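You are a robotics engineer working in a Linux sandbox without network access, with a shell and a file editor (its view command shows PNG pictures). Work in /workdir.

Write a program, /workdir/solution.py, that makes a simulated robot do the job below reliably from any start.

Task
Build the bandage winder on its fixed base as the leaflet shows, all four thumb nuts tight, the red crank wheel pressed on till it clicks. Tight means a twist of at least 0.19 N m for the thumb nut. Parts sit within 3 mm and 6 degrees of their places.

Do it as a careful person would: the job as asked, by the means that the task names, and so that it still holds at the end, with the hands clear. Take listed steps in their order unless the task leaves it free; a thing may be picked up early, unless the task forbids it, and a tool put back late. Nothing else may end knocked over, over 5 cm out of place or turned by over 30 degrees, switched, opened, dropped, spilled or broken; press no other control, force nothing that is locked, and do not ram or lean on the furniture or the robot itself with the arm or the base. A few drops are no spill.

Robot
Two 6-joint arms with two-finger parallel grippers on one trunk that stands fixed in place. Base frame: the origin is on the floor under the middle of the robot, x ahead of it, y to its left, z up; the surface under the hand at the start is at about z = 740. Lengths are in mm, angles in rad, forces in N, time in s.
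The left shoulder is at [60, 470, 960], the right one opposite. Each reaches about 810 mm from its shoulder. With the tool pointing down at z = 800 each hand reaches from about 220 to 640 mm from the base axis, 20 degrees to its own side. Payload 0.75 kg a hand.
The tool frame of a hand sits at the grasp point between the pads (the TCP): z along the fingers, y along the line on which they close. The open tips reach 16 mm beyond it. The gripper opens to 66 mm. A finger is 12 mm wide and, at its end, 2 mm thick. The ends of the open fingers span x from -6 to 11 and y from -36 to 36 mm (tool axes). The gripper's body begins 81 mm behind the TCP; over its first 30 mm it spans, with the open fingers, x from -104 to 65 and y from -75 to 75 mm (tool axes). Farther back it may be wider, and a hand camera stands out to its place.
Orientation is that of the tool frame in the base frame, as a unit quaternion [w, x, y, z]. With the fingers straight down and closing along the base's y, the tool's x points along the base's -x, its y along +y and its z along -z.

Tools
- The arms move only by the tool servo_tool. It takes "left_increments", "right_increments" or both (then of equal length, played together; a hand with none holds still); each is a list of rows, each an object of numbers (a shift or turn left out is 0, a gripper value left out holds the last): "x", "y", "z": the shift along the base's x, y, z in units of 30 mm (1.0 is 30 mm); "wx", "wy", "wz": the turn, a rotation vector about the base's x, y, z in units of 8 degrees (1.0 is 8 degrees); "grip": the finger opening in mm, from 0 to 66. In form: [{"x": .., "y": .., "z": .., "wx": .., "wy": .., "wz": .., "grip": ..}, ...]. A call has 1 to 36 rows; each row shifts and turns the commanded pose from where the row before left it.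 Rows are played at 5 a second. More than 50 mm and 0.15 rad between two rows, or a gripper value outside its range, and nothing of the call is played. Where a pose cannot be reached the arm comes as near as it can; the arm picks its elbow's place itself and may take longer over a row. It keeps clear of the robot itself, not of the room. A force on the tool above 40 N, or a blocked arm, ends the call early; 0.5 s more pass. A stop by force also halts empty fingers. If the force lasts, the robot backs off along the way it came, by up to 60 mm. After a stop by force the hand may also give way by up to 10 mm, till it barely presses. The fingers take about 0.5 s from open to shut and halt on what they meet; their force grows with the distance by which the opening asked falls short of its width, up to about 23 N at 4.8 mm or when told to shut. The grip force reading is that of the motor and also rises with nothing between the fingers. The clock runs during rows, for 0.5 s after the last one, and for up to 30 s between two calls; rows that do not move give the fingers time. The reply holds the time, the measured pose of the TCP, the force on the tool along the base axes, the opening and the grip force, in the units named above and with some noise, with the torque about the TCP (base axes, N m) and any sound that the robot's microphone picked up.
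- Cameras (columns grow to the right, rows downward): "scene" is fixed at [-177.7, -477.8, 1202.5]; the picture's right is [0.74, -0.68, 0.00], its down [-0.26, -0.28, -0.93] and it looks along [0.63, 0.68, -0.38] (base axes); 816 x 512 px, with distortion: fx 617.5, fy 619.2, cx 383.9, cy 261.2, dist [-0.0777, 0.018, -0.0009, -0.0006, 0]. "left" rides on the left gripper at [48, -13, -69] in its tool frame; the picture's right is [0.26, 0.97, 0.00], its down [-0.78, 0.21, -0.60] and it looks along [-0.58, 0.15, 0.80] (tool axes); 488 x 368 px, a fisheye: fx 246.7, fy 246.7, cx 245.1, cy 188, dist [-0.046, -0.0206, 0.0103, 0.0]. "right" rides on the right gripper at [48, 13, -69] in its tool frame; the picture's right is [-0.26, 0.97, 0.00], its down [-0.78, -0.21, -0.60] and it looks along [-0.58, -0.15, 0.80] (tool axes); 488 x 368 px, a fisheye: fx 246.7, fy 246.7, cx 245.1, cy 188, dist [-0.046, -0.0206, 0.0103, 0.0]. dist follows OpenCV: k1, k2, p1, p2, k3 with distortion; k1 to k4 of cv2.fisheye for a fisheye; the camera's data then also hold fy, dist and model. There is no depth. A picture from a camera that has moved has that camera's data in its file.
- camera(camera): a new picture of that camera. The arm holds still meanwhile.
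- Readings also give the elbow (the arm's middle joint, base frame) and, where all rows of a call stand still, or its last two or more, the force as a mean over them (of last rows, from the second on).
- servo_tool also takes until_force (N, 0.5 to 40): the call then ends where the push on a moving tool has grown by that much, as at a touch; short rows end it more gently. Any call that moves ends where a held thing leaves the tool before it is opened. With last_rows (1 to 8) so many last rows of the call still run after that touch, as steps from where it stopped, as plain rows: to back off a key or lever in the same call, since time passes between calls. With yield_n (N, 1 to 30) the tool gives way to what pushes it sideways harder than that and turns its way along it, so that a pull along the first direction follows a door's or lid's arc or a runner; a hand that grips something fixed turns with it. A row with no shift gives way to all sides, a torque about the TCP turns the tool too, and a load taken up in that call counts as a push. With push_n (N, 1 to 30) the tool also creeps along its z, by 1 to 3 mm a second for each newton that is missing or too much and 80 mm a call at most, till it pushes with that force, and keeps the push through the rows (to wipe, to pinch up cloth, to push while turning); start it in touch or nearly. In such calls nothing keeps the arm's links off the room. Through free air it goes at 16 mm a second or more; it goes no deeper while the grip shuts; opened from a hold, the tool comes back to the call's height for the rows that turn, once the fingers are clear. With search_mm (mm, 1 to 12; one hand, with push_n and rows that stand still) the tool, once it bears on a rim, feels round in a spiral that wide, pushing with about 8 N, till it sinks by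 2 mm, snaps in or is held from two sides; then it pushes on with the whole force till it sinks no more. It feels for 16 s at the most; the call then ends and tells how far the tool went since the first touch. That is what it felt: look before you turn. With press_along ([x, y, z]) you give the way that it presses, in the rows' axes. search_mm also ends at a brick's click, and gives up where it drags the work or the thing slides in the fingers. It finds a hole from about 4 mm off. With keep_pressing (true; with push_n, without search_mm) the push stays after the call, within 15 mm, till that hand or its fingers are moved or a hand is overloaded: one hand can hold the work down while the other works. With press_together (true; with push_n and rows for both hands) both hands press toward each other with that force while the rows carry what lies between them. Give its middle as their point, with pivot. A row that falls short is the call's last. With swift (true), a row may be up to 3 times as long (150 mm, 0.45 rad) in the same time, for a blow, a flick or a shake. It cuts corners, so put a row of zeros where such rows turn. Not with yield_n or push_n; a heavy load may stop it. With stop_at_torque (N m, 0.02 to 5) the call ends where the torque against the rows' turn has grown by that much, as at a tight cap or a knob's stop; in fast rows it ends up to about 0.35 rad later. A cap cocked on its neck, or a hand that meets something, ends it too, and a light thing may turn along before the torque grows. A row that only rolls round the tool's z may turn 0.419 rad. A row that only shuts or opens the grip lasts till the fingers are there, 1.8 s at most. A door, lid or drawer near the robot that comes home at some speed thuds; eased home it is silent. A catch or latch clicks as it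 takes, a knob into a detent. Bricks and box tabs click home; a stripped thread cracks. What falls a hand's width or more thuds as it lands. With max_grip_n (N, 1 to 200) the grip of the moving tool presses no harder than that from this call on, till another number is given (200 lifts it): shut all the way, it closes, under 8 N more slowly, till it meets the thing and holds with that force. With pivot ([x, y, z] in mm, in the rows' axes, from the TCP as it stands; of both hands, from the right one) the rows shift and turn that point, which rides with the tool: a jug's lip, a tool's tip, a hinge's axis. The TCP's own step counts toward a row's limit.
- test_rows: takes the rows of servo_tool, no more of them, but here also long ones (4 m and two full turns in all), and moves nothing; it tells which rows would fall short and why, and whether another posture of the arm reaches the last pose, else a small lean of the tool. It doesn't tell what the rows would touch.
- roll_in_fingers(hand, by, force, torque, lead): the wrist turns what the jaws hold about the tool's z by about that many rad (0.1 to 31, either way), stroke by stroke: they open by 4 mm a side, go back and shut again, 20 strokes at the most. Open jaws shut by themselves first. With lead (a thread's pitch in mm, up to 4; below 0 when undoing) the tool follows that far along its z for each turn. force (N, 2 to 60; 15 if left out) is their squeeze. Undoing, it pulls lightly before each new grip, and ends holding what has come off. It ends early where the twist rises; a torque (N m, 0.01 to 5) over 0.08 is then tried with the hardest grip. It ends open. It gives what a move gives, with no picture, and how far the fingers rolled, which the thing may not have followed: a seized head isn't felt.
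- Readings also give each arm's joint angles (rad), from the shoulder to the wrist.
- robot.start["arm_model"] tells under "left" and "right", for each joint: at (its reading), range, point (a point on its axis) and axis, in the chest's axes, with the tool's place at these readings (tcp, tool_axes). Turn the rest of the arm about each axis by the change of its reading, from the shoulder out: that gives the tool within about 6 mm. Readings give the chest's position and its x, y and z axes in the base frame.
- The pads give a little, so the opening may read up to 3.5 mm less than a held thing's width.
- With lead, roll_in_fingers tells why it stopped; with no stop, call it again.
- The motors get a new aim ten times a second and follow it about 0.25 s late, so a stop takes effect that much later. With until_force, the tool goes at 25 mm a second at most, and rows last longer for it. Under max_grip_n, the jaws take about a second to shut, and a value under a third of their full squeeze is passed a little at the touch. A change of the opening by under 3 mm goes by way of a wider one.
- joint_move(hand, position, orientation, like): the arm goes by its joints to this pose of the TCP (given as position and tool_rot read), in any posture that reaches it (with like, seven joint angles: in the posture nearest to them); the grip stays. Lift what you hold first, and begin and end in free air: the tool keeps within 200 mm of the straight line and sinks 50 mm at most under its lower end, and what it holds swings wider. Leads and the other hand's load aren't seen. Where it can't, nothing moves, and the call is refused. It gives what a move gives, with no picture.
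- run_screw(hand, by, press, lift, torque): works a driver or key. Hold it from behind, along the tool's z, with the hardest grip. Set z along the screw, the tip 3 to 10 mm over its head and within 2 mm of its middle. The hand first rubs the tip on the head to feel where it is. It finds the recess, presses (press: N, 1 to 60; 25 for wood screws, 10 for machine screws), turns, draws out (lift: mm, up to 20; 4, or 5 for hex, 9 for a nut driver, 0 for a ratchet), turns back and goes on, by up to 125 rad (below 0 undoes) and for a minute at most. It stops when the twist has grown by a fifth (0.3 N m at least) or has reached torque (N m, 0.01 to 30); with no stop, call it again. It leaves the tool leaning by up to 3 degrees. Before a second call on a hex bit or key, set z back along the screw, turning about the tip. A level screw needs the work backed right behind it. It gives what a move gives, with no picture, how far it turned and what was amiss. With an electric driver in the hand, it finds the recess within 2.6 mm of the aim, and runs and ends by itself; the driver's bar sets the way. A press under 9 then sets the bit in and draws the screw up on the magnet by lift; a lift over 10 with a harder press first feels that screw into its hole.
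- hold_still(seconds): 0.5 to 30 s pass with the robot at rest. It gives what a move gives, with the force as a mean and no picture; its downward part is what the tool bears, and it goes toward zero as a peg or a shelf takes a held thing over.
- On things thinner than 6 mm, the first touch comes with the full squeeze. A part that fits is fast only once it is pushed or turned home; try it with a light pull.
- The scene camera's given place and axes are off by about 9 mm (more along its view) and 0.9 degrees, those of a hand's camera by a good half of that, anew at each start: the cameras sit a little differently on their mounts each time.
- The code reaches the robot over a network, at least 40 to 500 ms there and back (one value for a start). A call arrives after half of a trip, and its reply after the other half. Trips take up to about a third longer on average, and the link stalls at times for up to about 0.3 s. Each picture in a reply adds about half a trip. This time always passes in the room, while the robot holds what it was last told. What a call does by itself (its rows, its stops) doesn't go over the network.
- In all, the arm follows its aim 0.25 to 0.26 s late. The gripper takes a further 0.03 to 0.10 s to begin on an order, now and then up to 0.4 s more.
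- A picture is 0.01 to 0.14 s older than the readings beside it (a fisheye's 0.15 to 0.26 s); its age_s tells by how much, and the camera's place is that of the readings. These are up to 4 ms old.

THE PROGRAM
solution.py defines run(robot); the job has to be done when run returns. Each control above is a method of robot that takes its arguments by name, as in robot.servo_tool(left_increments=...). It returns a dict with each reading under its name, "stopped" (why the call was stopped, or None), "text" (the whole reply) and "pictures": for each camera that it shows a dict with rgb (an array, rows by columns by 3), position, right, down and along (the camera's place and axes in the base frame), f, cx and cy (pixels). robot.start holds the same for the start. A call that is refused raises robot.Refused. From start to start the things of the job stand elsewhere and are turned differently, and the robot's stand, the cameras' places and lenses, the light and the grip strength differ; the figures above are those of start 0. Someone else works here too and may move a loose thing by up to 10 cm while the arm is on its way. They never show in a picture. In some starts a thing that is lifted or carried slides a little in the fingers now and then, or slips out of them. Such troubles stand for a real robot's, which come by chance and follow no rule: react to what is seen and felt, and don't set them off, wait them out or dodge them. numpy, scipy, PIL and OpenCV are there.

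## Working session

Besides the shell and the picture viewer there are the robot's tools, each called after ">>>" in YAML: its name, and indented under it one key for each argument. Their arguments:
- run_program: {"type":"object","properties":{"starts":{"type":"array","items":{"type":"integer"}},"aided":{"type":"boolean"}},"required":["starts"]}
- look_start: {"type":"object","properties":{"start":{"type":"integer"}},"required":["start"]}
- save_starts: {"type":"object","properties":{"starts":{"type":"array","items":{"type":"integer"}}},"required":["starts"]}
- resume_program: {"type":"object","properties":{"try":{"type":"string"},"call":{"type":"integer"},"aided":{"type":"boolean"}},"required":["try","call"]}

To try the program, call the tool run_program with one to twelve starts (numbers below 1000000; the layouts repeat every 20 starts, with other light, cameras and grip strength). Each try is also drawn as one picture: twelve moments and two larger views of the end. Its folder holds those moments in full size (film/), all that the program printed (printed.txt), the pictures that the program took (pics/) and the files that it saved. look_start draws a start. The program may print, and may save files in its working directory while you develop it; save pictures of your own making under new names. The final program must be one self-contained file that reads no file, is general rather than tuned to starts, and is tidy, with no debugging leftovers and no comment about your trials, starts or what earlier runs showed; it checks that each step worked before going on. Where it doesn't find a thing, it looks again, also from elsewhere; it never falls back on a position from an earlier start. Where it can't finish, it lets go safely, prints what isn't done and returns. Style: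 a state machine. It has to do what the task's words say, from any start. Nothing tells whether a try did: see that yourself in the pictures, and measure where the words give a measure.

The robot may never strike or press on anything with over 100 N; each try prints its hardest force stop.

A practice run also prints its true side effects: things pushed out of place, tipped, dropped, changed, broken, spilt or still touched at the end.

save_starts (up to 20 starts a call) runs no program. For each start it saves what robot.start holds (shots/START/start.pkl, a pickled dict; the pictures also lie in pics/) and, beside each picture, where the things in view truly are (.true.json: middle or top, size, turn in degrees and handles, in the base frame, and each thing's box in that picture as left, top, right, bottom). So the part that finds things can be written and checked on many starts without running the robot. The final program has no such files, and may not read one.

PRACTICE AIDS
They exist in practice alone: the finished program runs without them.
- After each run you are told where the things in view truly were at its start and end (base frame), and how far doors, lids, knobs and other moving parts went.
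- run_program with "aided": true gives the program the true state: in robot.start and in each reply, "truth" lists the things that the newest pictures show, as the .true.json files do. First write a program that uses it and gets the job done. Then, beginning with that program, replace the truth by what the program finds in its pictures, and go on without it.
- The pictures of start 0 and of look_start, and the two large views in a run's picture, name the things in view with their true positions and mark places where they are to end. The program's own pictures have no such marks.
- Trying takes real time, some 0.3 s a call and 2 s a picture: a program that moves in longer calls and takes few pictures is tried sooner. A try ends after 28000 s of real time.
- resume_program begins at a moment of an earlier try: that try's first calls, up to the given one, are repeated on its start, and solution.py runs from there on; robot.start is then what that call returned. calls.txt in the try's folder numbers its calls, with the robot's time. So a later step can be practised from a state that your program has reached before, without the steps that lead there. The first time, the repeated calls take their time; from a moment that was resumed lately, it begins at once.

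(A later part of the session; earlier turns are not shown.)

```bash
cd /workdir && cat src/c_vision.py src/d_arm.py
```

```text
# ---------------------------------------------------------------------------------------------
# Pictures and the fitting of models to them
# ---------------------------------------------------------------------------------------------
def disc(radius):
    return cv2.getStructuringElement(cv2.MORPH_ELLIPSE, (2 * radius + 1,) * 2)


class Picture:
    """A fisheye picture, white-balanced on the table.  camera is the Frame that it was taken from."""

    def __init__(self, data, camera):
        self.camera = camera
        self.focal = np.array([data["f"], data["fy"]])
        self.centre = np.array([data["cx"], data["cy"]])
        self.dist = np.asarray(data["dist"], float)
        rgb = cv2.GaussianBlur(data["rgb"].astype(np.float32), (0, 0), 0.6)
        grey = rgb.mean(axis=2)
        pale = np.ptp(rgb, axis=2) < 0.28 * rgb.max(axis=2)
        low, high = np.percentile(grey[pale & (grey > 0.4 * np.percentile(grey, 97))], [25, 75])
        self.rgb = rgb / np.median(rgb[pale & (grey >= low) & (grey <= high)], axis=0)
        rows, columns = np.indices(grey.shape)
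        self.valid = np.hypot(columns - self.centre[0], rows - self.centre[1]) < 0.965 * self.focal[0]
        self.valid[:2] = self.valid[-2:] = self.valid[:, :2] = self.valid[:, -2:] = False
        self.likeness = self.classify()

    @property
    def T(self):
        return self.camera.T

    def classify(self):
        """For each material, how much each pixel looks like it (0 to 1)."""
        rgb = cv2.GaussianBlur(self.rgb, (0, 0), 0.6) + 0.03
        red, blue = np.log(rgb[..., 0] / rgb[..., 1]), np.log(rgb[..., 2] / rgb[..., 1])
        light = rgb[..., 1]
        warm = red - blue
        grey = ramp(np.hypot(red, blue), 0.28, 0.14)
        timber = ramp(warm, 0.25, 0.5) * ramp(red + 0.38 * blue, -0.03, 0.05) * ramp(red + blue, 0.45, 0.25)
        maps = dict(
            brown=timber * ramp(light, 1.0, 0.8),
            label=ramp(blue, -0.08, -0.16) * ramp(red, 0.2, 0.12) * ramp(light, 0.6, 0.8),
            steel=ramp(warm, 0.55, 0.3) * ramp(red, -0.45, -0.25) * ramp(light, 0.15, 0.25),
            blue=ramp(warm, -0.14, -0.34) * ramp(blue, 0.04, 0.1),
            wood=timber * ramp(light, 0.35, 0.55),
            brass=ramp(blue, -0.3, -0.55) * ramp(red + 0.38 * blue, 0.06, -0.03),
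            cream=ramp(light, 0.95, 1.2) * ramp(blue, -0.02, -0.07) * ramp(warm, 0.35, 0.25),
            red=ramp(red, 0.5, 0.85) * ramp(blue, -0.45, -0.25),
            black=grey * ramp(light, 0.6, 0.42),
            finger=grey * ramp(light, 0.55, 0.36))
        anything = np.ones_like(light)
        return np.stack([maps.get(name, anything) for name in MATERIALS]).astype(np.float32)

    def like(self, material):
        return self.likeness[MATERIAL[material]]

    def distort(self, angle):
        return angle * (1 + np.polyval(np.r_[self.dist[::-1], 0], angle ** 2))

    def project(self, points):
        """Pixels of points given in the camera's axes."""
        radius = np.hypot(points[:, 0], points[:, 1]) + 1e-9
        angle = np.minimum(np.arctan2(radius, points[:, 2]), 1.4)
        return self.centre + self.focal * points[:, :2] * (self.distort(angle) / radius)[:, None]

    def pixels(self, points):
        return self.project(apply(inv(self.T), np.atleast_2d(points)))

    def rays(self, pixels):
        """Unit directions, in the base frame, of pixels."""
        xy = (np.atleast_2d(pixels) - self.centre) / self.focal
        radius = np.hypot(xy[:, 0], xy[:, 1]) + 1e-9
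        angle = radius.copy()
        for _ in range(5):
            angle *= radius / self.distort(angle)
        return np.c_[xy * (np.sin(angle) / radius)[:, None], np.cos(angle)] @ self.T[:3, :3].T

    def on_level(self, pixels, z):
        rays = self.rays(pixels)
        return self.T[:3, 3] + rays * ((z - self.T[2, 3]) / np.minimum(rays[:, 2], -0.02))[:, None]

    def read(self, image, pixels, mode=cv2.INTER_LINEAR):
        """Values of an image at an array of pixels (rows x columns x 2)."""
        return cv2.remap(image, pixels.astype(np.float32), None, mode)

    def inside(self, pixels):
        column = np.clip(np.rint(pixels[..., 0]).astype(int), 0, self.valid.shape[1] - 1)
        row = np.clip(np.rint(pixels[..., 1]).astype(int), 0, self.valid.shape[0] - 1)
        return self.valid[row, column]

    def render(self, bodies, pixels):
        """Distance, body number, material and normal of what the models show at pixels."""
        rays = self.rays(pixels)
        depth, owner = np.full(len(rays), np.inf), np.full(len(rays), -1)
        material, normal = np.zeros(len(rays), int), np.zeros((len(rays), 3))
        for number, body in enumerate(bodies):
            R, to_middle = body.T[:3, :3], apply(body.T, body.model.middle) - self.T[:3, 3]
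            if not np.any(to_middle @ to_middle - (rays @ to_middle) ** 2 < body.model.radius ** 2):
                continue
            d, m, n = body.model.cast(apply(inv(body.T), self.T[:3, 3]), rays @ R)
            front = d < depth
            depth[front], owner[front], material[front], normal[front] = d[front], number, m[front], n[front] @ R.T
        return depth, owner, material, normal

    def cover(self, bodies, margin):
        """The pixels that bodies take up, widened by margin pixels."""
        mask = np.zeros(self.valid.shape, np.uint8)
        for body in bodies:
            for solid in body.model.solids:
                ends = solid.points[solid.edges]
                points = apply(inv(self.T) @ body.T, np.vstack([solid.points, ends.mean(axis=1)]))
                if points[:, 2].max() > 0:
                    cv2.fillConvexPoly(mask, cv2.convexHull(np.rint(self.project(points)).astype(np.int32)), 1)
        return cv2.dilate(mask, disc(margin)) > 0


class Outline:
    """Points along the visible edges of a body in a picture, and where the picture has them."""

    def __init__(self, picture, body, others, spacing=4.0):
        self.picture, self.body = picture, body
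        model, to_camera = body.model, inv(picture.T) @ body.T
        facing = model.faces @ np.r_[inv(to_camera)[:3, 3], 1] > 0
        shown = np.flatnonzero((facing[:, 0] != facing[:, 1]) | (facing[:, 0] & model.sharp))
        corners = picture.project(apply(to_camera, model.points))
        lengths = np.linalg.norm(np.diff(corners[model.edges[shown]], axis=1)[:, 0], axis=1)
        counts = np.where(lengths > 1, np.maximum(np.rint(lengths / spacing), 1), 0).astype(int)
        edge = np.repeat(shown, counts)
        along = (np.arange(len(edge)) - np.repeat(np.cumsum(counts) - counts, counts) + 0.5) / np.repeat(counts, counts)
        a, b = model.points[model.edges[edge, 0]], model.points[model.edges[edge, 1]]
        points = a + (b - a) * along[:, None]
        seen = apply(to_camera, points)
        pixels = picture.project(seen)
        tangent = picture.project(apply(to_camera, points + (b - a) * 1e-3)) - pixels
        normals = tangent[:, ::-1] * [1, -1] / (np.linalg.norm(tangent, axis=1)[:, None] + 1e-12)
        distance = np.linalg.norm(seen, axis=1)

        sides = np.vstack([pixels - 0.7 * normals, pixels + 0.7 * normals]).reshape(-1, 2)
        rendered = picture.render([body] + [other for other in others if other is not body], sides)
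        depth, owner, material, normal = (np.stack(np.split(values, 2)) for values in rendered)
        own = (owner == 0) & (np.abs(depth - distance) < 4 + 0.03 * distance) & (material == model.edge_material[edge])
        hidden = np.any((owner != 0) & (depth < distance - 3), axis=0)
        differs = (material[0] != material[1]) | (np.sum(normal[0] * normal[1], axis=1) < 0.6)
        differs &= np.any(material != MATERIAL["finger"], axis=0)
        glancing = np.abs(np.sum(normal * picture.rays(pixels), axis=2)) < 0.17
        material[glancing & np.isin(material, GLOSSY)] = MATERIAL["other"]
        differs &= np.any(material != MATERIAL["other"], axis=0)
        keep = own.any(axis=0) & ~hidden & differs & picture.inside(pixels) & (seen[:, 2] > 5)
        self.points, self.pixels, self.normals = points[keep], pixels[keep], normals[keep]
        self.edge, self.along, self.sides = edge[keep], along[keep], material[:, keep]
        self.target, self.weight = self.pixels, np.zeros(keep.sum())

    def search(self, reach):
        """Looks up to reach pixels across each edge for the step between its two materials."""
        picture, count = self.picture, len(self.points)
        if not count:
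            return self
        offsets = np.arange(-2 * int(reach) - 5, 2 * int(reach) + 6) / 2
        line = self.pixels[:, None] + offsets[None, :, None] * self.normals[:, None]
        tangent = (self.normals[:, ::-1] * [1, -1])[:, None]
        colours = sum(picture.read(picture.rgb, line + k * tangent) for k in (-1, 0, 1)) / 3
        slope = np.zeros(line.shape[:2])
        slope[:, 1:-1] = np.linalg.norm(colours[:, 2:] - colours[:, :-2], axis=2)
        likeness = {m: picture.read(picture.likeness[m], line) for m in np.unique(self.sides)}
        looks = np.array([[likeness[m][i] for i, m in enumerate(side)] for side in self.sides])
        shaded = 0.7 * ramp(colours.mean(axis=2), 0.3, 0.15)
        looks = np.maximum(looks, shaded * (self.sides[0] == self.sides[1])[:, None])
        vague = np.isin(self.sides, [MATERIAL["other"], MATERIAL["hole"]])[:, :, None]
        looks = np.where(vague, 1 - 0.85 * looks[::-1], looks)
        agreement = looks[0][:, :-10] * looks[1][:, 10:]
        middle = slope[:, 5:-5]
        peak = (middle >= slope[:, 4:-6]) & (middle >= slope[:, 6:-4])
        valid = picture.inside(line)
        score = peak * agreement * np.minimum(middle, 0.25) * valid[:, :-10] * valid[:, 10:]
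        best = np.argmax(score * np.exp(-0.7 * (offsets[5:-5] / reach) ** 2), axis=1)
        rows = np.arange(count)
        before, at, after = (slope[rows, best + 5 + k] for k in (-1, 0, 1))
        fine = 0.25 * (after - before) / np.maximum(2 * at - before - after, 1e-6)
        self.target = self.pixels + (offsets[best + 5] + np.clip(fine, -0.25, 0.25))[:, None] * self.normals
        crease = self.sides[0] == self.sides[1]
        self.weight = ramp(score[rows, best], 0.008, 0.05) * np.where(crease, 0.6 * (reach < 5), 1.0)
        return self

    def misses(self):
        """Pixels by which the edge points miss what was found, for the poses as they are now."""
        pixels = self.picture.project(apply(inv(self.picture.T) @ self.body.T, self.points))
        return np.sum((pixels - self.target) * self.normals, axis=1)

    def slopes(self):
        """How the misses change with a twist of the body in its own frame."""
        to_camera = inv(self.picture.T) @ self.body.T
        seen = apply(to_camera, self.points)
        pixels = self.picture.project(seen)
        by_shift = np.array([np.sum((self.picture.project(seen + 0.01 * axis) - pixels) * self.normals, axis=1)
                             for axis in to_camera[:3, :3].T]).T / 0.01
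        return np.c_[by_shift, np.cross(self.points, by_shift)]

    def chain(self):
        """That twist for each unknown of the belief."""
        return adjoint(inv(self.body.T)) @ (self.body.slopes() - self.picture.camera.slopes())

    def doubt(self):
        """Pixels by which the edges may lie off where they are believed to be."""
        if not len(self.points):
            return 0.0
        slopes, chain = self.slopes(), self.chain()
        return float(np.sqrt(np.mean(np.sum(slopes @ (chain @ self.body.belief.P @ chain.T) * slopes, axis=1))))

    @property
    def hits(self):
        return (self.weight > 0.3) & (np.abs(self.misses()) < 1.2)

    def share(self, unseen):
        """The share of the edges that were found, among those that tell most about the least sure axis.

        unseen is what an axis counts for that no edge tells about.
        """
        if not len(self.points):
            return 0.0
        telling = self.slopes()[:, :3] ** 2
        telling /= telling.sum(axis=1)[:, None]
        return float(np.min((self.hits @ telling[:, :2] + 0.5 * unseen) / (telling[:, :2].sum(axis=0) + 0.5)))


class Fit:
    """Changes the belief till the outlines of bodies lie on the edges in a picture.

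    It has to be closed with keep() or undo().
    """

    EDGE_SIGMA = 1.5
    MODEL_SIGMA = sigmas(0.15, 0.1)

    def __init__(self, picture, bodies, hiding, widest=24):
        self.picture = picture
        self.belief = belief = picture.camera.belief
        self.start, self.prior = belief.x, inv(belief.P)
        self.information = self.prior
        outlines = [Outline(picture, body, hiding) for body in bodies]
        reaches = {o.body: np.clip(3 * o.doubt(), 4, widest) for o in outlines if len(o.points) > 5}
        outlines = [o for o in outlines if o.body in reaches]
        while outlines:
            for outline in outlines:
                outline.search(round(reaches[outline.body]))
            chains = [outline.chain() for outline in outlines]
            for part in (2, 3, 5):
                self.step(outlines, chains, [max(reaches[o.body] / part, 0.5) for o in outlines])
            if max(reaches.values()) <= 2:
                break
            reaches = {body: max(0.6 * reach, 2) for body, reach in reaches.items()}
            outlines = [Outline(picture, body, hiding) for body in reaches]
        self.outlines = {outline.body: outline for outline in outlines}

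    def share(self, body, unseen=1.0):
        return self.outlines[body].share(unseen) if body in self.outlines else 0.0

    def step(self, outlines, chains, scales):
        self.information, pull = self.prior.copy(), self.prior @ (self.belief.x - self.start)
        for outline, chain, scale in zip(outlines, chains, scales):
            misses, slopes = outline.misses(), outline.slopes()
            weight = outline.weight / (1 + (misses / scale) ** 2) ** 2 / max(self.EDGE_SIGMA, scale) ** 2
            own = slopes.T @ (slopes * weight[:, None])
            trust = inv(np.eye(6) + own * self.MODEL_SIGMA ** 2)
            self.information += chain.T @ (trust @ own) @ chain
            pull += chain.T @ (trust @ (slopes.T @ (weight * misses)))
        self.belief.set(self.belief.x - np.linalg.solve(self.information, pull))

    def keep(self):
        P = inv(self.information)
        self.belief.P = (P + P.T) / 2

    def undo(self):
        self.belief.set(self.start)


# ---------------------------------------------------------------------------------------------
# The arms
# ---------------------------------------------------------------------------------------------
JOINTS = [0, 1, 3, 4, 5, 6]     # the readings' third angle belongs to no joint
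OPEN = 66.0
TRAVEL_LEVEL = TABLE + 135


class Trouble(Exception):
    """A step did not work."""


class Chain:
    """The kinematics of an arm about its shoulder, from robot.start["arm_model"].

    Both arms count their angles as the left one does; the joints that are mirrored have even ranges.
    """

    def __init__(self, start, side):
        model = start["arm_model"][side]
        at, self.limits = np.array(model["at"])[JOINTS], np.array(model["range"])[JOINTS]
        _, shoulder, elbow, _, wrist, _ = np.array(model["point"])[JOINTS]
        self.shoulder = shift(*shoulder + start["chest position"])
        self.upper, self.fore, self.hand = norm(elbow - shoulder), norm(wrist - elbow), norm(model["tcp"] - wrist)
        out, _, up = apply(spin("z", -at[0] * model["axis"][0][2]), elbow - shoulder)
        self.lean = np.arctan2(out, up) - at[1]

    def frames(self, q):
        """The frame after each joint, and the tool's; q may hold many postures."""
        waist = spin("z", -q[..., 0])
        upper = waist @ spin("y", q[..., 1] + self.lean)
        fore = upper @ shift(z=self.upper) @ spin("y", q[..., 2] - self.lean - np.pi / 2)
        rolled = fore @ shift(x=self.fore) @ spin("x", -q[..., 3])
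        bent = rolled @ spin("y", q[..., 4])
        tool = bent @ shift(x=self.hand) @ spin("x", -q[..., 5]) @ turn("y", 90)
        return waist, upper, fore, rolled, bent, tool

    def forward(self, q):
        return self.frames(q)[-1]

    def weight(self, q):
        """How the height of the arm's weight changes with each joint."""
        _, _, elbow, wrist, _, tool = self.frames(q[..., None, :] + np.vstack([np.zeros(6), 0.001 * np.eye(6)]))
        heights = (0.5 * elbow + 1.05 * wrist + 0.45 * tool)[..., 2, 3]
        return (heights[..., 1:] - heights[..., :1]) / 0.001

    def screws(self, q):
        """The tool's twist about the shoulder for each joint."""
        return np.array([sign * adjoint(T)[:, axis] for T, sign, axis
                         in zip(self.frames(q), (-1, 1, 1, -1, 1, -1), (5, 4, 4, 3, 4, 5))]).T

    def inverse(self, T, least_bend=0.0):
        """Joint angles for one or many poses; a wrist out of reach is drawn in."""
        x, y, z = np.moveaxis(T[..., :3, 3] - self.hand * T[..., :3, 2], -1, 0)
        cosine = (x * x + y * y + z * z - self.upper ** 2 - self.fore ** 2) / (2 * self.upper * self.fore)
        bend = np.arccos(np.clip(cosine, -1, np.cos(least_bend)))
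        lean = np.arctan2(np.hypot(x, y), z) - np.arctan2(self.fore * np.sin(bend), self.upper + self.fore * np.cos(bend))
        waist = -np.arctan2(y, x)
        R = spin("y", np.pi / 2 - lean - bend) @ spin("z", waist) @ T @ turn("y", -90)
        return np.stack([waist, lean - self.lean, bend + self.lean, -np.arctan2(R[..., 1, 0], -R[..., 2, 0]),
                         np.arccos(np.clip(R[..., 0, 0], -1, 1)), -np.arctan2(R[..., 0, 1], R[..., 0, 2])], axis=-1)


class Links(Frame):
    """The end of a chain whose joints each read wrong by an unknown angle."""

    def __init__(self, base, chain, sigma):
        super().__init__(base.belief)
        self.put(base, np.eye(4), sigma)
        self.chain, self.q = chain, np.zeros(6)

    @property
    def local(self):
        return self.chain.forward(self.q + self.offset)

    def own_slopes(self):
        return adjoint(self.parent.T) @ self.chain.screws(self.q + self.offset)


class Arm:
    """An arm that is steered by true poses of its hand.

    Friction lets each joint trail its command by up to BAND, so commands lead by that much.  They
    also make up for the sag of the joints under the arm's weight.
    """

    BAND = np.array([3.0, 19.0, 7.0, 3.0, 3.0, 3.0]) / 1000
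    SHAKE = np.array([8.0, 22.0, -14.0, 8.0, 8.0, 8.0]) / 1000
    SAG = np.array([0.0, 16.6, 3.2, 57.0, 38.0, 0.0]) / 1000 / 500
    LEAST_BEND = 0.4

    def __init__(self, robot, belief, side):
        self.robot, self.belief, self.side = robot, belief, side
        self.chain = Chain(robot.start, side)
        self.base = Frame(belief).put(None, self.chain.shoulder, sigmas(7, 0.6))
        self.links = Links(self.base, self.chain, np.array([0.02, 0.03, 0.04, 0.04, 0.04, 0.08]))
        self.flange = Frame(belief).put(self.links, np.eye(4), sigmas(2.5, 0.7))
        self.hand = Frame(belief).put(self.flange, np.eye(4), sigmas(0.7, 0.15))
        self.camera = Frame(belief)
        self.body = Frame(belief, GRIPPER[side]).put(self.hand, np.eye(4))
        self.fingers = [Frame(belief, FINGERS[s]) for s in BOTH]
        self.load, self.reply, self.last_view = None, robot.start, None
        self.read(robot.start)
        self.command = self.q
        self.mount_camera(robot.start["pictures"][side])

    def read(self, reply):
        w, x, y, z = reply[self.side + "_tool_rot"]
        self.reading = pose(reply[self.side + "_position"], Rotation.from_quat([x, y, z, w]).as_matrix())
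        self.links.q = self.chain.inverse(inv(self.chain.shoulder) @ self.reading)
        self.width, self.reply = reply[self.side + "_gripper_width"], reply
        self.force, self.torque = np.array(reply[self.side + "_wrist_force"]), np.array(reply[self.side + "_ft_torque"])
        for finger, s in zip(self.fingers, BOTH):
            finger.put(self.hand, shift(y=s * self.width / 2))

    def mount_camera(self, data):
        """Finds how the camera sits on the hand from the fingers in its picture."""
        axes = Rotation.from_matrix(np.array([data["right"], data["down"], data["along"]]).T).as_matrix()
        self.camera.put(self.hand, inv(self.reading) @ pose(data["position"], axes), sigmas(5, 0.4))
        picture = Picture(data, self.camera)
        picture.valid[250:] = False
        Fit(picture, self.fingers, self.fingers)
        self.camera.put(self.hand, self.camera.local)

    def snap(self):
        """A picture.  The calibration's local error is forgotten as the posture changes."""
        if self.last_view is not None:
            self.belief.forget(self.hand.slots, 0.98 * np.exp(-norm(self.q - self.last_view) ** 2 / 0.25))
        self.last_view = self.q
        return Picture(self.robot.camera(camera=self.side)["pictures"][self.side], self.camera)

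    @property
    def q(self):
        return self.links.q

    @property
    def T(self):
        return self.hand.T

    def poses(self, q):
        return self.base.T @ self.chain.forward(q + self.links.offset) @ self.flange.local @ self.hand.local

    def joints(self, T):
        least_bend = self.LEAST_BEND - 0.1 + max(self.links.offset[2], 0)
        T = inv(self.base.T) @ T @ inv(self.flange.local @ self.hand.local)
        return self.chain.inverse(T, least_bend) - self.links.offset

    def strain(self, T):
        """How awkward poses are: 0 is easy, and infinite is out of reach."""
        q = self.joints(T)
        bend = q[..., 2] - self.chain.lean + min(self.links.offset[2], 0)
        room = np.minimum(q - self.chain.limits[:, 0], self.chain.limits[:, 1] - q).min(axis=-1)
        possible = (bend > self.LEAST_BEND) & (room > 0.1) & (q[..., 4] > 0.25) & (np.abs(q[..., 3]) < 1.7)
        strain = 2 * ramp(bend, 0.8, self.LEAST_BEND) ** 2 + ramp(q[..., 4], 0.6, 0.25) ** 2 + ramp(room, 0.3, 0.1)
        return np.where(possible, strain, np.inf)

    def send(self, commands, grip=None, **options):
        """Plays joint commands as rows; tells why it was stopped, if it was."""
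        joints = np.vstack([self.command, commands])
        poses = self.chain.forward(joints + self.SAG * self.chain.weight(joints))
        rows = []
        for a, b in zip(poses, poses[1:]):
            step = gap(a, b)
            parts = int(max(norm(step[:3]) / 49, norm(step[3:]) / 0.148)) + 1
            rows += [dict(zip(("x", "y", "z", "wx", "wy", "wz"), (step / parts / sigmas(30, 8)).tolist())) for _ in range(parts)]
        if grip is not None:
            rows[0]["grip"] = float(np.clip(grip, 0, OPEN))
        self.command = joints[-1]
        for first in range(0, len(rows), 36):
            self.read(self.robot.servo_tool(**{self.side + "_increments": rows[first:first + 36]}, **options))
            if self.reply["stopped"]:
                self.command = self.q
                return self.reply["stopped"]
        return None

    def lead(self, path):
        """The commands that take the joints along a path."""
        commands, last = [], self.q
        lag = np.clip(self.command - self.q, -self.BAND, self.BAND)
        for q in path:
            moving = np.abs(q - last) > 0.0006
            lag, last = np.where(moving, np.sign(q - last) * self.BAND, lag), np.where(moving, q, last)
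            commands.append(last + lag)
        return commands, lag

    def follow(self, path, rest=3, grip=None):
        """Moves through free air along joint angles."""
        before, (commands, lag) = self.q, self.lead(path)
        stopped = self.send(commands + commands[-1:] * rest, grip)
        if stopped:
            raise Trouble(f"the {self.side} arm was stopped: {stopped}")
        lag = np.where(np.abs(self.q - before) > 0.002, lag, np.clip(self.command - self.q, -self.BAND, self.BAND))
        self.command = self.command + 0.7 * (self.q + lag - self.command)

    def line(self, T, step=20.0, start=None):
        """Joint angles along the straight way to a pose, easing in and out."""
        start = self.T if start is None else start
        way = gap(start, T)
        count = int(1.5 * max(norm(way[:3]) / step, norm(way[3:]) / (0.005 * step))) + 1
        return self.joints(np.array([moved(start, way * share) for share in easing(count)]))

    def arc(self, start, end, step=40.0):
        """Joint angles that run evenly from one posture to another, easing in and out."""
        poses = self.chain.forward(np.linspace(start, end, 6))
        steps = np.array([gap(a, b) for a, b in zip(poses, poses[1:])])
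        count = 7.5 * max(np.linalg.norm(steps[:, :3], axis=1).max() / step, np.linalg.norm(steps[:, 3:], axis=1).max() / 0.14)
        return start + easing(int(count) + 1)[:, None] * (end - start)

    def points(self, opening):
        """Points all over the hand, in its own axes."""
        return np.vstack([self.body.model.skin[::7]] + [points + (0, s * opening / 2, 0) for s in BOTH for points in
                                                    (FINGERS[s].solids[0].skin(9), FINGERS[s].skin[::5])])

    def travel(self, T, grip=None):
        """Moves the hand up, over all things on the table, and down to a pose."""
        points = self.points(OPEN)[::5]
        if self.load:
            points = np.vstack([points, apply(self.load.local, self.load.model.points)])

        def raised(poses):
            poses = np.array(poses)
            poses[:, 2, 3] += np.maximum(TRAVEL_LEVEL - apply(poses, points)[..., 2].min(axis=1), 0)
            return poses

        start, end = raised([self.T, T])
        across = self.joints(raised(self.poses(self.arc(self.joints(start), self.joints(end)))))
        self.follow(np.vstack([self.line(start, 30), across, self.line(T, 25, end)]), grip=grip)

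    def reach(self, T, tolerance=1.0, step=15.0):
        """Moves straight to a pose, and corrects by the readings."""
        for _ in range(3):
            self.follow(self.line(T, step), rest=2)
            if norm(gap(self.T, T)[:3]) < tolerance:
                return

    def settle(self, T):
        """Shakes the joints down to a pose, ever more gently, which frees them of their friction."""
        swings = np.r_[np.repeat(np.linspace(1.3, 0.3, 7) * (-1) ** np.arange(7), 2), 0, 0]
        self.send(self.joints(T) + swings[:, None] * self.SHAKE)
        self.command = self.command + 0.4 * (self.q - self.command)

    def grip(self, opening, **options):
        self.send([self.command] * 2, opening, **options)


def easing(count):
    shares = np.arange(1, count + 1) / count
    return shares ** 2 * (3 - 2 * shares)
```

```bash
cd /workdir && cat src/e_world.py
```

```text
# ---------------------------------------------------------------------------------------------
# The things on the table: finding them and keeping track of them
# ---------------------------------------------------------------------------------------------
KIT = dict(plate=1, rack=1, cheek=2, roller=3, bearing=2, spindle=1, bar=2, nut=4, wheel=1)
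# How a thing is found: its material, the heights at which that shows, the height of its origin,
# and the turns at which its footprint is tried.
Sign = namedtuple("Sign", "kind material heights level yaws")
SIGNS = (Sign("plate", "brown", (17,), PLATE_HEIGHT, range(0, 90, 6)),
         Sign("roller", "cream", (22,), RACK_AXIS["roller"], range(0, 180, 5)),
         Sign("rack", "wood", (3, 13), 0, range(0, 180, 5)),
         Sign("cheek", "blue", (12, 32, 52), 0, range(0, 180, 5)),
         Sign("bar", "wood", (2, 10), 0, range(0, 180, 5)),
         Sign("wheel", "red", (3, 16), 0, (0,)),
         Sign("bearing", "brass", (2, 7, 15), 0, (0,)),
         Sign("nut", "black", (3, 13), 0, (0,)))
# Turns that leave the footprint much the same, so that only a closer look tells them apart.
TURNS = dict(plate=(0, 90, 180, 270), rack=(0,), cheek=(0, 180), roller=(0,), bearing=range(0, 180, 30),
             spindle=(0, 180), bar=(0,), nut=(0,), wheel=range(0, 360, 20))
LEAST_SHARE = dict(plate=0.65, rack=0.35, cheek=0.5, roller=0.45, bearing=0.45, spindle=0.3, bar=0.6, nut=0.6, wheel=0.45)
CELL = 2.0
AREA_X, AREA_Y = np.arange(180, 860, CELL), np.arange(-560, 660, CELL)


def cells(points):
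    """Row and column of points in a map of the table."""
    return (np.clip(np.rint((points[..., 1] - AREA_Y[0]) / CELL), 0, len(AREA_Y) - 1).astype(int),
            np.clip(np.rint((points[..., 0] - AREA_X[0]) / CELL), 0, len(AREA_X) - 1).astype(int))


def fill(image, points, value):
    """Fills the convex hull of points (column, row)."""
    cv2.fillConvexPoly(image, cv2.convexHull(np.rint(points * 8).astype(np.int32)), value, shift=3)


@functools.cache
def stencil(sign, yaw):
    """A filter that answers 1 to the footprint of a thing with nothing of its colour around it."""
    model = MODELS[sign.kind]
    half = int(model.radius / CELL) + 8
    inner = np.zeros((2 * half + 1,) * 2, np.uint8)
    for solid in model.solids:
        if solid.material == MATERIAL[sign.material]:
            fill(inner, apply(turn("z", yaw), solid.points)[:, :2] / CELL + half, 1)
    ring = cv2.dilate(inner, disc(6)) - cv2.dilate(inner, disc(2))
    return (inner / inner.sum() - ring / ring.sum()).astype(np.float32)


class Part(Frame):
    """state is "unseen", "loose", "held" or "mounted"."""

    def __init__(self, belief, kind):
        super().__init__(belief, MODELS[kind])
        self.kind, self.state = kind, "unseen"

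    def lay(self, T, sigma):
        self.put(None, T, sigma, shift(*T[:3, 3]))
        self.state = "loose"

    def hold(self, arm, T, slide=1.0):
        self.put(arm.hand, T, sigmas((2 * slide, 0.4, 2 * slide), (1.0, 3 * slide, 1.0)), shift(*PAD))
        self.state, arm.load = "held", self


class Plan:
    """A picture laid flat on the table, to search for footprints in."""

    REACH = 340

    def __init__(self, picture):
        self.picture, self.levels = picture, {}
        x, y = picture.T[:2, 3]
        self.xs, self.ys = AREA_X[np.abs(AREA_X - x) < self.REACH], AREA_Y[np.abs(AREA_Y - y) < self.REACH]

    def read(self, image, height):
        if height not in self.levels:
            x, y = np.meshgrid(self.xs, self.ys)
            points = np.c_[x.ravel(), y.ravel(), np.full(x.size, TABLE + height)]
            self.levels[height] = self.picture.pixels(points).reshape(*x.shape, 2)
        return self.picture.read(image.astype(np.float32), self.levels[height])

    def candidates(self, sign, free):
        """The likeliest poses of a thing among the free pixels, best first."""
        likeness = ramp(self.picture.like(sign.material), 0.3, 0.7) * free
        shown = np.min([self.read(likeness, height) for height in sign.heights], axis=0)
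        area, found = np.sum(stencil(sign, 0) > 0), []
        _, labels = cv2.connectedComponents(cv2.dilate((shown > 0.5).astype(np.uint8), disc(4)))
        for label, (rows, columns) in enumerate(find_objects(labels), 1):
            patch = shown[rows, columns] * (labels[rows, columns] == label)
            for _ in range(3):
                if patch.sum() < 0.3 * area:
                    break
                scores = np.array([cv2.filter2D(patch, -1, stencil(sign, yaw), borderType=cv2.BORDER_CONSTANT)
                                   for yaw in sign.yaws])
                turned, row, column = best = np.unravel_index(scores.argmax(), scores.shape)
                if scores[best] < 0.3:
                    break
                T = flat(self.xs[columns][column], self.ys[rows][row], TABLE + sign.level, sign.yaws[turned])
                found.append((scores[best], T))
                taken = np.zeros(patch.shape, np.uint8)
                fill(taken, (apply(T, MODELS[sign.kind].points)[:, :2] - (self.xs[columns][0], self.ys[rows][0])) / CELL, 1)
                patch = patch * (cv2.dilate(taken, disc(3)) == 0)
        return [T for _, T in sorted(found, key=lambda item: -item[0])]


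class World:
    def __init__(self, robot):
        self.belief = Belief()
        self.arms = self.left, self.right = [Arm(robot, self.belief, side) for side in ("left", "right")]
        self.parts = [Part(self.belief, kind) for kind, count in KIT.items() for _ in range(count)]
        self.plate, self.rack = self.parts[:2]
        self.trial = Frame(self.belief)
        self.strangers = np.zeros((len(AREA_Y), len(AREA_X)), np.float32)

    def of(self, kind, state):
        return [part for part in self.parts if part.kind == kind and part.state == state]

    def known(self):
        return [part for part in self.parts if part.state != "unseen"]

    def hiding(self, arm):
        other = self.left if arm is self.right else self.right
        return self.known() + arm.fingers + other.fingers + [other.body]

    def look(self, arm, search=True):
        """Takes a picture, and learns from it where the hand and the things are."""
        picture = arm.snap()
        if self.plate.state != "unseen" and Outline(picture, self.plate, arm.fingers).doubt() > 7:
            self.anchor(arm, picture)
        fit = self.track(arm, picture)
        if search:
            self.search(arm, picture)
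        return fit

    def anchor(self, arm, picture):
        """Brings a hand that is badly known to terms with the plate."""
        free = picture.valid & ~picture.cover(arm.fingers, 2)
        for T in Plan(picture).candidates(SIGNS[0], free)[:1]:
            quarter = 90 * round((heading(self.plate.T) - heading(T)) / 90)
            self.trial.model = self.plate.model
            self.trial.put(picture.camera, inv(picture.T) @ T @ turn("z", quarter), sigmas(10, 4))
            fit = Fit(picture, [self.trial], arm.fingers, 20)
            share, seen = fit.share(self.trial), self.trial.local
            note("anchor", share)
            fit.undo()
            if share > 0.55:
                self.belief.align(self.plate, self.trial.put(picture.camera, seen))

    def track(self, arm, picture):
        """Fits all known things; those that are plainly not where they were become unseen."""
        bodies, hiding = self.known(), self.hiding(arm)
        if arm.load:
            self.refit_load(arm, picture)
        fit = Fit(picture, bodies, hiding)
        poor = [body for body in fit.outlines if fit.share(body) < 0.3]
        if poor:
            fit.undo()
            for body in poor:
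                if body.state == "loose" and body is not self.plate and self.gone(picture, body, hiding):
                    body.state = "unseen"
            fit = Fit(picture, [body for body in bodies if body not in poor], self.hiding(arm))
        fit.keep()
        return fit

    def refit_load(self, arm, picture):
        """A held part may have slid or swung in the fingers since it was last seen."""
        part, before, results = arm.load, arm.load.local, []
        for swing, slide in ((0, 1), (3, 1), (-3, 1), (7, 1), (-7, 1), (12, 1.5), (-12, 1.5), (0, 4)):
            part.hold(arm, shift(*PAD) @ turn("y", swing) @ shift(*-PAD) @ before, slide)
            fit = Fit(picture, [part], self.hiding(arm))
            results.append((fit.share(part) - 0.004 * abs(swing), part.local))
            fit.undo()
            if results[-1][0] > 0.65:
                break
        share, found = max(results, key=lambda result: result[0])
        note("load", np.array([r[0] for r in results]), gap(before, found) / sigmas(1, 1))
        part.hold(arm, found if share > 0.3 else before)

    @staticmethod
    def colour(picture, body, hiding):
        """The share of a body that is in view, and how much that looks as it should."""
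        pixels = picture.pixels(apply(body.T, body.model.skin[::1 + len(body.model.skin) // 150]))
        _, owner, material, _ = picture.render([body] + [other for other in hiding if other is not body], pixels)
        shown = (owner == 0) & picture.inside(pixels)
        if not shown.any():
            return 0.0, 0.0
        column, row = np.rint(pixels[shown]).astype(int).T
        return shown.sum() / max(np.sum(picture.render([body], pixels)[1] == 0), 1), picture.likeness[material[shown], row, column].mean()

    def gone(self, picture, body, hiding):
        shown, colour = self.colour(picture, body, hiding)
        return shown > 0.6 and colour < 0.4 and norm(body.T[:3, 3] - picture.T[:3, 3]) < 380

    def search(self, arm, picture):
        """Looks for the things that are unseen."""
        plan = Plan(picture)
        for sign in SIGNS:
            wanted = len(self.of(sign.kind, "unseen"))
            if wanted and (sign.kind == "plate" or self.plate.state != "unseen"):
                free = picture.valid & ~picture.cover(self.hiding(arm), 1)
                for T in plan.candidates(sign, free)[:wanted + 2]:
                    for part in self.of(sign.kind, "unseen")[:1]:
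                        self.identify(arm, picture, part, [T], on_table(4, 4 if len(sign.yaws) > 1 else 12))
        for part in self.of("spindle", "unseen") if self.rack.state == "loose" else ():
            self.identify(arm, picture, part, [self.rack.T @ shift(x, 0, RACK_AXIS["spindle"]) for x in RACK_NOTCHES], on_table(2.5, 1.5))

    def identify(self, arm, picture, part, places, sigma):
        """Takes the place and turn that fit best, if they fit well, as those of a thing."""
        part.state = "unseen"
        hiding, results = self.hiding(arm), []
        for T in [place @ turn("z", yaw) for place in places for yaw in TURNS[part.kind]]:
            part.lay(T, sigma)
            if not self.overlaps(part):
                results.append((self.colour(picture, part, hiding), T))
        poses = [T for (shown, _), T in sorted(results, key=lambda result: -result[0][1]) if shown > 0.5]
        results = []
        for T in poses[:2 if part.kind == "wheel" else 8]:
            part.lay(T, sigma)
            fit = Fit(picture, [part], hiding, 20 if part is self.plate else 10)
            shown, colour = self.colour(picture, part, hiding)
            results.append((fit.share(part, 0), shown, colour - self.halo(picture, part, hiding), part.T, inv(picture.T) @ part.T))
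            fit.undo()
        share, shown, colour, T, seen = max(results, key=lambda result: result[0], default=(0, 0, 0, None, None))
        if results: note("identify", part.kind, [round(b[0], 2) for b in results], T[:2, 3].round(), round(shown, 2), round(colour, 2))
        if share > LEAST_SHARE[part.kind] and shown > 0.55 and colour > 0.45:
            part.lay(T, on_table(40, 12))
            self.belief.align(part, self.trial.put(picture.camera, seen))
            Fit(picture, [part], hiding, 4).keep()
        else:
            part.state = "unseen"

    @staticmethod
    def halo(picture, part, hiding):
        """How much of a small part's colour there is just around it."""
        if part.kind not in ("bearing", "nut"):
            return 0.0
        ring = picture.cover([part], 5) & ~picture.cover([part], 2) & ~picture.cover(hiding, 2) & picture.valid
        return 2 * float(picture.likeness[part.model.solids[0].material][ring].sum() / (ring.sum() + 1))

    def overlaps(self, part):
        """Whether the middle of a thing lies within the bounds of another."""
        middle = apply(part.T, part.model.middle)
        for other in self.known():
            if other is not part and not (other is self.rack and part.kind in RACK_AXIS) and part is not self.rack:
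                point = apply(inv(other.T), middle)
                if np.all((point > other.model.points.min(axis=0) - 4) & (point < other.model.points.max(axis=0) + 4)):
                    return True
        return False

    def map_strangers(self, pictures):
        """Heights of the coloured things that are no parts of the kit."""
        x, y = np.meshgrid(AREA_X[::2], AREA_Y[::2])
        heights = np.array([10, 30, 50, 70, 90])
        votes = np.zeros((len(heights), *x.shape))
        for picture in pictures:
            rgb = picture.rgb + 0.03
            tint = np.log(rgb.max(axis=2) / rgb.min(axis=2))
            vote = np.where(tint > 0.25, 1.0 * ~picture.cover(self.known(), 5), -9.0 * (tint < 0.1) * (rgb[..., 1] > 0.6))
            for level, height in zip(votes, heights):
                pixels = picture.pixels(np.c_[x.ravel(), y.ravel(), np.full(x.size, TABLE + height)]).reshape(*x.shape, 2)
                level += picture.read((vote * picture.valid).astype(np.float32), pixels, cv2.INTER_NEAREST)
        solid = [cv2.morphologyEx((level > 1.5).astype(np.uint8), cv2.MORPH_OPEN, disc(1)) for level in votes]
        tops = np.max(solid * (heights + 15)[:, None, None], axis=0).astype(np.float32)
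        self.strangers = cv2.resize(tops, self.strangers.shape[::-1], interpolation=cv2.INTER_NEAREST)
```

```bash
cd /workdir && cat src/f_plan.py src/g_job.py
```

```text
# ---------------------------------------------------------------------------------------------
# Choosing an arm, a grasp and, where one grasp will not do, a place to put a part down in between
# ---------------------------------------------------------------------------------------------
TILTS = (0, 10, 20, 27, 34, 41, -10, -20, -30, -40)
HALF_TURNS = turn("z", [0, 180])
ALL_TURNS = turn("z", range(0, 360, 15))
ROLLS = turn("y", [0, -12, 12, -24, 24])
ONCE = turn("z", [0])
# How a part is handled: its width between the fingers, the spots and yaws at which it is gripped,
# the turns that leave it the same on the table and in its seat, and how deep it goes into its seat.
Handling = namedtuple("Handling", "width spots yaws lying seated depth")
HANDLING = dict(
    cheek=Handling(15.8, [(-12, 0, 44), (15, 0, 44)], (0, 180), ONCE, ONCE, STUD_HEIGHT),
    roller=Handling(13.8, [(0, 0, 1), (0, -20, 1), (0, 20, 1)], (90, 270), ROLLS,
                    np.vstack([half @ ROLLS for half in HALF_TURNS]), 32),
    bearing=Handling(22.8, [(0, 0, 9)], (0, 180), ONCE, HALF_TURNS, CHEEK_HEIGHT - NOTCH_FLOOR),
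    spindle=Handling(14.6, [(0, -5, 1), (0, -25, 1), (0, 15, 1)], (90, 270), ROLLS, ROLLS, 12),
    bar=Handling(15.8, [(0, 0, 9.5), (-20, 0, 9.5), (20, 0, 9.5)], (0, 180), ONCE, HALF_TURNS, STUD_HEIGHT - CHEEK_HEIGHT),
    nut=Handling(24.6, [(0, 0, 11)], (0,), ALL_TURNS, ALL_TURNS, STUD_HEIGHT - CHEEK_HEIGHT - BAR_HEIGHT),
    wheel=Handling(51.8, [(0, 0, 11)], (0,), ALL_TURNS, ALL_TURNS, SPINDLE_STOP - SPINDLE_TIP))
PICK_GAP, RELEASE_GAP = 14.0, 8.0       # by so much the fingers open wider than the part


@functools.cache
def grasps(kind):
    """Poses of the hand in the axes of a part, and what speaks against each."""
    handling, poses, costs = HANDLING[kind], [], []
    for (rank, spot), yaw, tilt in itertools.product(enumerate(handling.spots), handling.yaws, TILTS):
        poses.append(flat(*spot, yaw) @ turn("y", -tilt) @ DOWN @ shift(*-PAD))
        costs.append(0.3 * (rank > 0) + (tilt / 40) ** 2)
    return np.array(poses), np.array(costs)


def backed(T, distance):
    """Poses of the hand, drawn back halfway between straight up and its own axis."""
    way = (0, 0, 1) - T[..., :3, 2]
    T = T.copy()
    T[..., :3, 3] += distance * way / np.linalg.norm(way, axis=-1, keepdims=True)
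    return T


class Room:
    """The heights of all that stands on the table, but for one part."""

    MARGINS = (2, 4, 8, 14, 24)

    def __init__(self, world, without):
        tops = np.zeros_like(world.strangers)
        for part in world.known():
            own = np.zeros_like(tops)
            for solid in sorted(part.model.solids, key=lambda solid: apply(part.T, solid.points)[:, 2].max()):
                points = apply(part.T, solid.points)
                fill(own, (points[:, :2] - (AREA_X[0], AREA_Y[0])) / CELL, points[:, 2].max() - TABLE)
            if part.state == "loose":
                world.strangers[cv2.dilate(own, disc(6)) > 0] = 0
            if part is not without:
                tops = np.maximum(tops, own)
        self.tops, self.strangers = (np.dstack([cv2.dilate(heights, disc(int(margin / CELL) - 1)) for margin in self.MARGINS])
                                     for heights in (tops, world.strangers))

    def clearance(self, points, maps):
        """By how much points clear the things in maps, up to the widest margin."""
        (rows, columns), heights = cells(points), points[..., 2] - TABLE
        widest, clearance = maps[rows, columns, -1], np.full(heights.shape, float(self.MARGINS[-1]))
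        near = (widest > 0) & (heights - widest < self.MARGINS[-1])
        tops = maps[rows[near], columns[near]]
        clearance[near] = np.minimum(self.MARGINS, np.where(tops > 0, heights[near, None] - tops, np.inf)).max(axis=1)
        return clearance

    def crowding(self, poses, points):
        """What speaks against a hand at each of the poses."""
        points, body = apply(poses, points), points[:, 2] < -20
        parts, strangers = self.clearance(points, self.tops), self.clearance(points, self.strangers).min(axis=1)
        parts[:, body] = np.minimum(parts[:, body], points[:, body, 2] - TABLE) - 4
        parts = parts.min(axis=1)
        return np.where(parts > 1.5, 3 / np.maximum(parts, 1.5), np.inf) + 6 * ramp(strangers, 24, 0) ** 2


class Planner:
    """Plans for one part that is to go to a seat."""

    DETOUR = 2.5

    def __init__(self, world, part, seat):
        self.world, self.part, self.seat, self.room = world, part, seat, Room(world, part)
        self.handling = HANDLING[part.kind]
        self.grasps, self.oddness = grasps(part.kind)

    def costs(self, arm, poses, gap, way, crowded=True):
        """What speaks against hand poses at which a part is gripped or let go; way is where the part comes from."""
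        flats = poses.reshape(-1, 4, 4)
        strains = [arm.strain(T) for T in (flats, shift(*way) @ flats, backed(flats, 50))]
        costs = np.max(strains, axis=0)
        chosen = np.flatnonzero(np.isfinite(costs))
        if crowded and len(chosen):
            points = arm.points(self.handling.width + gap)
            costs[chosen] += np.maximum(*[self.room.crowding(backed(flats[chosen], back), points) for back in (0, 30)])
        return costs.reshape(poses.shape[:-2])

    def taking(self, arm, T, grasps, crowded=True):
        """Hand poses (grasps x turns) that take the part from T, and their costs."""
        poses = (T @ self.handling.lying)[..., None, :, :, :] @ grasps[:, None]
        return poses, self.costs(arm, poses, PICK_GAP, (0, 0, 30), crowded) + self.leaning(poses)

    def seating(self, arm, grasps):
        """Hand poses (grasps x turns) that put the part into its seat, and their costs."""
        poses = self.seat @ self.handling.seated @ grasps[:, None]
        costs = self.costs(arm, poses, RELEASE_GAP, self.seat[:3, 2] * (self.handling.depth + 10))
        return poses, costs + self.leaning(poses)

    @staticmethod
    def leaning(poses):
        return 5 * poses[..., 2, 1] ** 2

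    def route(self):
        """The cost, the arm and the hand's pose to take the part with, and whether it goes straight to its seat."""
        self.onward = {arm: self.seating(arm, self.grasps)[1].min(axis=1) + self.oddness for arm in self.world.arms}
        detour = self.DETOUR + min(costs.min() for costs in self.onward.values()) + self.oddness
        routes = []
        for arm in self.world.arms:
            poses, costs = self.taking(arm, self.part.T, self.grasps)
            for direct, then in ((True, self.onward[arm]), (False, detour))[:1 if self.part.kind in RACK_AXIS else 2]:
                totals = costs + then[:, None]
                best = np.unravel_index(totals.argmin(), totals.shape)
                routes.append((totals[best], arm, poses[best], self.grasps[best[0]], direct))
        return min(routes, key=lambda route: route[0])

    def stopover(self, arm, grasp):
        """A free place on the table that this grasp reaches and a better one takes the part on from."""
        yaws = range(0, 360, 30) if len(self.handling.lying) == 1 else [0]
        places = np.array([flat(x, y, TABLE, yaw) for x in range(290, 600, 30) for y in range(-280, 420, 30) for yaw in yaws])
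        outline = apply(places, self.part.model.skin[::3] * (1, 1, 0))
        room = np.minimum(self.room.clearance(outline, self.room.tops), self.room.clearance(outline, self.room.strangers)).min(axis=1)
        free = (room >= 8) & (outline[..., 0].min(axis=1) > 255)
        places, tightness = places[free], 1.5 * ramp(room[free], 24, 8)
        useful = [(other, np.argsort(costs)[:6]) for other, costs in self.onward.items()]

        def totals(places, crowded):
            here = self.costs(arm, places[:, None] @ self.handling.lying @ grasp, RELEASE_GAP, (0, 0, 30), crowded)
            on = [(self.taking(other, places[:, None], self.grasps[best], crowded)[1].min(axis=2) + self.onward[other][best]).min(axis=1)
                  for other, best in useful]
            return here + np.min(on, axis=0)[:, None]

        likely = np.argsort(totals(places, False).min(axis=1) + tightness + np.arange(len(places)) * 0.013 % 0.1)[:20]
        costs = totals(places[likely], True) + tightness[likely, None]
        place, turned = np.unravel_index(costs.argmin(), costs.shape)
        return costs[place, turned], places[likely[place]] @ self.handling.lying[turned]


# ---------------------------------------------------------------------------------------------
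# The job
# ---------------------------------------------------------------------------------------------
def view(x, y, z, yaw=0.0, tilt=0.0):
    return flat(x, y, z, yaw) @ turn("y", -tilt) @ DOWN


VIEWS = dict(left=[view(320, 200, 1050, -20), view(300, 400, 1050, 10), view(480, 390, 1030, 0),
                   view(480, 190, 1010, -20), view(280, 70, 1010, -10)],
             right=[view(320, -90, 1030, 25), view(290, -300, 1050, -10), view(470, -310, 1030, 0),
                    view(470, -120, 1010, 20)])
PARKED = dict(left=view(250, 430, 1000), right=view(250, -430, 1000))

Step = namedtuple("Step", "name kind seat")     # seat is the part's pose on the plate
SIDES = (("left", STUD_PLACE), ("right", -STUD_PLACE))
STEPS = ([Step(f"{side} cheek", "cheek", shift(y=y)) for side, y in SIDES]
         + [Step(f"roller {i + 1}", "roller", shift(x, 0, floor + 3.85)) for i, (x, floor) in enumerate(ROLLER_SLOTS)]
         + [Step(f"{side} bearing", "bearing", shift(NOTCH_X, y, NOTCH_FLOOR)) for side, y in SIDES]
         + [Step("spindle", "spindle", shift(NOTCH_X, 0, SPINDLE_HEIGHT))]
         + [Step(f"{side} clamp bar", "bar", shift(0, y, CHEEK_HEIGHT)) for side, y in SIDES]
         + [Step(f"{end} {side} nut", "nut", shift(x, y, CHEEK_HEIGHT + BAR_HEIGHT))
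            for end, x in (("far", STUD_PLACE), ("near", -STUD_PLACE)) for side, y in SIDES[::-1]]
         + [Step("crank wheel", "wheel", shift(NOTCH_X, SPINDLE_STOP, SPINDLE_HEIGHT) @ turn("x", 90))])


class Job:
    """Each state is a method that returns the name of the next one."""

    def __init__(self, robot):
        self.world = World(robot)
        self.todo, self.failures = list(STEPS), 0
        self.arm = self.part = self.planner = self.grasp = self.goal = None
        self.parked = set()

    @property
    def step(self):
        return self.todo[0]

    @property
    def seat(self):
        return self.world.plate.T @ self.step.seat

    def use(self, arm):
        """Takes the other arm out of the way."""
        for other in self.world.arms:
            if other is not arm and other not in self.parked:
                other.travel(PARKED[other.side])
                self.parked.add(other)
        self.parked.discard(arm)
        self.arm = arm

    def survey(self):
        pictures = []
        for arm in self.world.arms:
            self.use(arm)
            for T in VIEWS[arm.side]:
                arm.travel(T)
                picture = self.world.look(arm).picture
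                picture.camera = SimpleNamespace(T=picture.T)
                pictures.append(picture)
        self.world.map_strangers(pictures)
        note("unseen", [p.kind for p in self.world.parts if p.state == "unseen"])
        return "choose"

    def choose(self):
        planners = [Planner(self.world, part, self.seat) for part in self.world.of(self.step.kind, "loose")]
        if not planners:
            return "search"
        (cost, arm, self.goal, self.grasp, self.direct), self.planner = min(
            ((planner.route(), planner) for planner in planners), key=lambda plan: plan[0][0])
        note("route", self.step.name, cost, arm.side, self.direct, self.goal[:3, 3], self.goal[:3, 2])
        if not np.isfinite(cost):
            raise Trouble(f"no grasp reaches a {self.step.kind}")
        self.part = self.planner.part
        self.use(arm)
        return "pick"

    def pick(self):
        world, arm, part = self.world, self.arm, self.part
        width, planned = self.planner.handling.width, part.T
        relative = inv(planned) @ self.goal
        arm.travel(backed(self.goal, 70), grip=width + PICK_GAP)
        picture = world.look(arm, search=False).picture
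        world.identify(arm, picture, part, [part.T], on_table(3, 6))
        world.search(arm, picture)
        change = gap(planned, part.T)
        note("seen", part.state, change / sigmas(1, 1))
        if part.state != "loose" or norm(change[:3]) > 12 or (norm(change[3:]) > 15 * DEG and part.kind != "wheel"):
            raise Trouble(f"the {part.kind} is not where it was")
        if part.kind == "wheel":
            relative = inv(part.T) @ shift(*change[:3]) @ self.goal
        arm.reach(backed(part.T @ relative, 22), 3)
        fit = world.look(arm, search=False)
        note("near", fit.share(part), gap(arm.T, backed(part.T @ relative, 22)) / sigmas(1, 1))
        if part.state != "loose" or fit.share(part) < 0.3:
            raise Trouble(f"the {part.kind} is not where it was")
        arm.reach(part.T @ relative, 1.5, 8)
        note("at", gap(arm.T, part.T @ relative) / sigmas(1, 1))
        arm.grip(0)
        note("width", arm.width, arm.reply[arm.side + "_grip_force"])
        if not width - 4.5 < arm.width < width + 1.5:
            raise Trouble(f"the fingers missed the {part.kind}")
        slip = inv(shift(*PAD)) @ inv(arm.T) @ part.T @ relative @ shift(*PAD)
        slip = twist(gap(np.eye(4), slip) * (1, 0, 1, 0, 1, 0))
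        part.hold(arm, shift(*PAD) @ slip @ inv(shift(*PAD)) @ inv(self.grasp))
        arm.follow(arm.line(shift(z=30) @ arm.T, 8))
        return "insert" if self.direct else "stop_over"

    def aim(self, target, tolerance, tries=4):
        """Brings the held part to a pose, by sight; target tells that pose as it is believed now."""
        arm, part = self.arm, self.part
        for _ in range(tries):
            fit = self.world.look(arm, search=False)
            miss = np.abs(apply(part.T, part.model.points) - apply(target(), part.model.points)).max(axis=0)
            note("aim", fit.share(part), fit.share(self.world.plate), gap(part.T, target()) / sigmas(1, 1), miss)
            if fit.share(part) < 0.3:
                raise Trouble(f"the {part.kind} is not in the fingers as it should be")
            if np.all(miss < tolerance):
                return
            arm.settle(target() @ inv(part.local))
            note("settled", gap(part.T, target()) / sigmas(1, 1))

    def let_go(self):
        arm, part = self.arm, self.part
        arm.grip(self.planner.handling.width + RELEASE_GAP)
        arm.load = None
        return part.T

    def stop_over(self):
        arm, part = self.arm, self.part
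        cost, place = self.planner.stopover(arm, inv(part.local))
        note("stopover", cost, place[:3, 3], heading(place))
        arm.travel(shift(z=20) @ place @ inv(part.local))
        self.world.look(arm)
        arm.reach(shift(z=6) @ place @ inv(part.local), 1.5)
        arm.follow(arm.line(shift(z=-3) @ place @ inv(part.local), 4))
        note("down", gap(part.T, place) / sigmas(1, 1))
        T = self.let_go()
        part.lay(flat(*T[:2, 3], TABLE, heading(T)), on_table(2, 2))
        arm.follow(arm.line(backed(arm.T, 50), 12))
        self.world.look(arm)
        return "choose"
```

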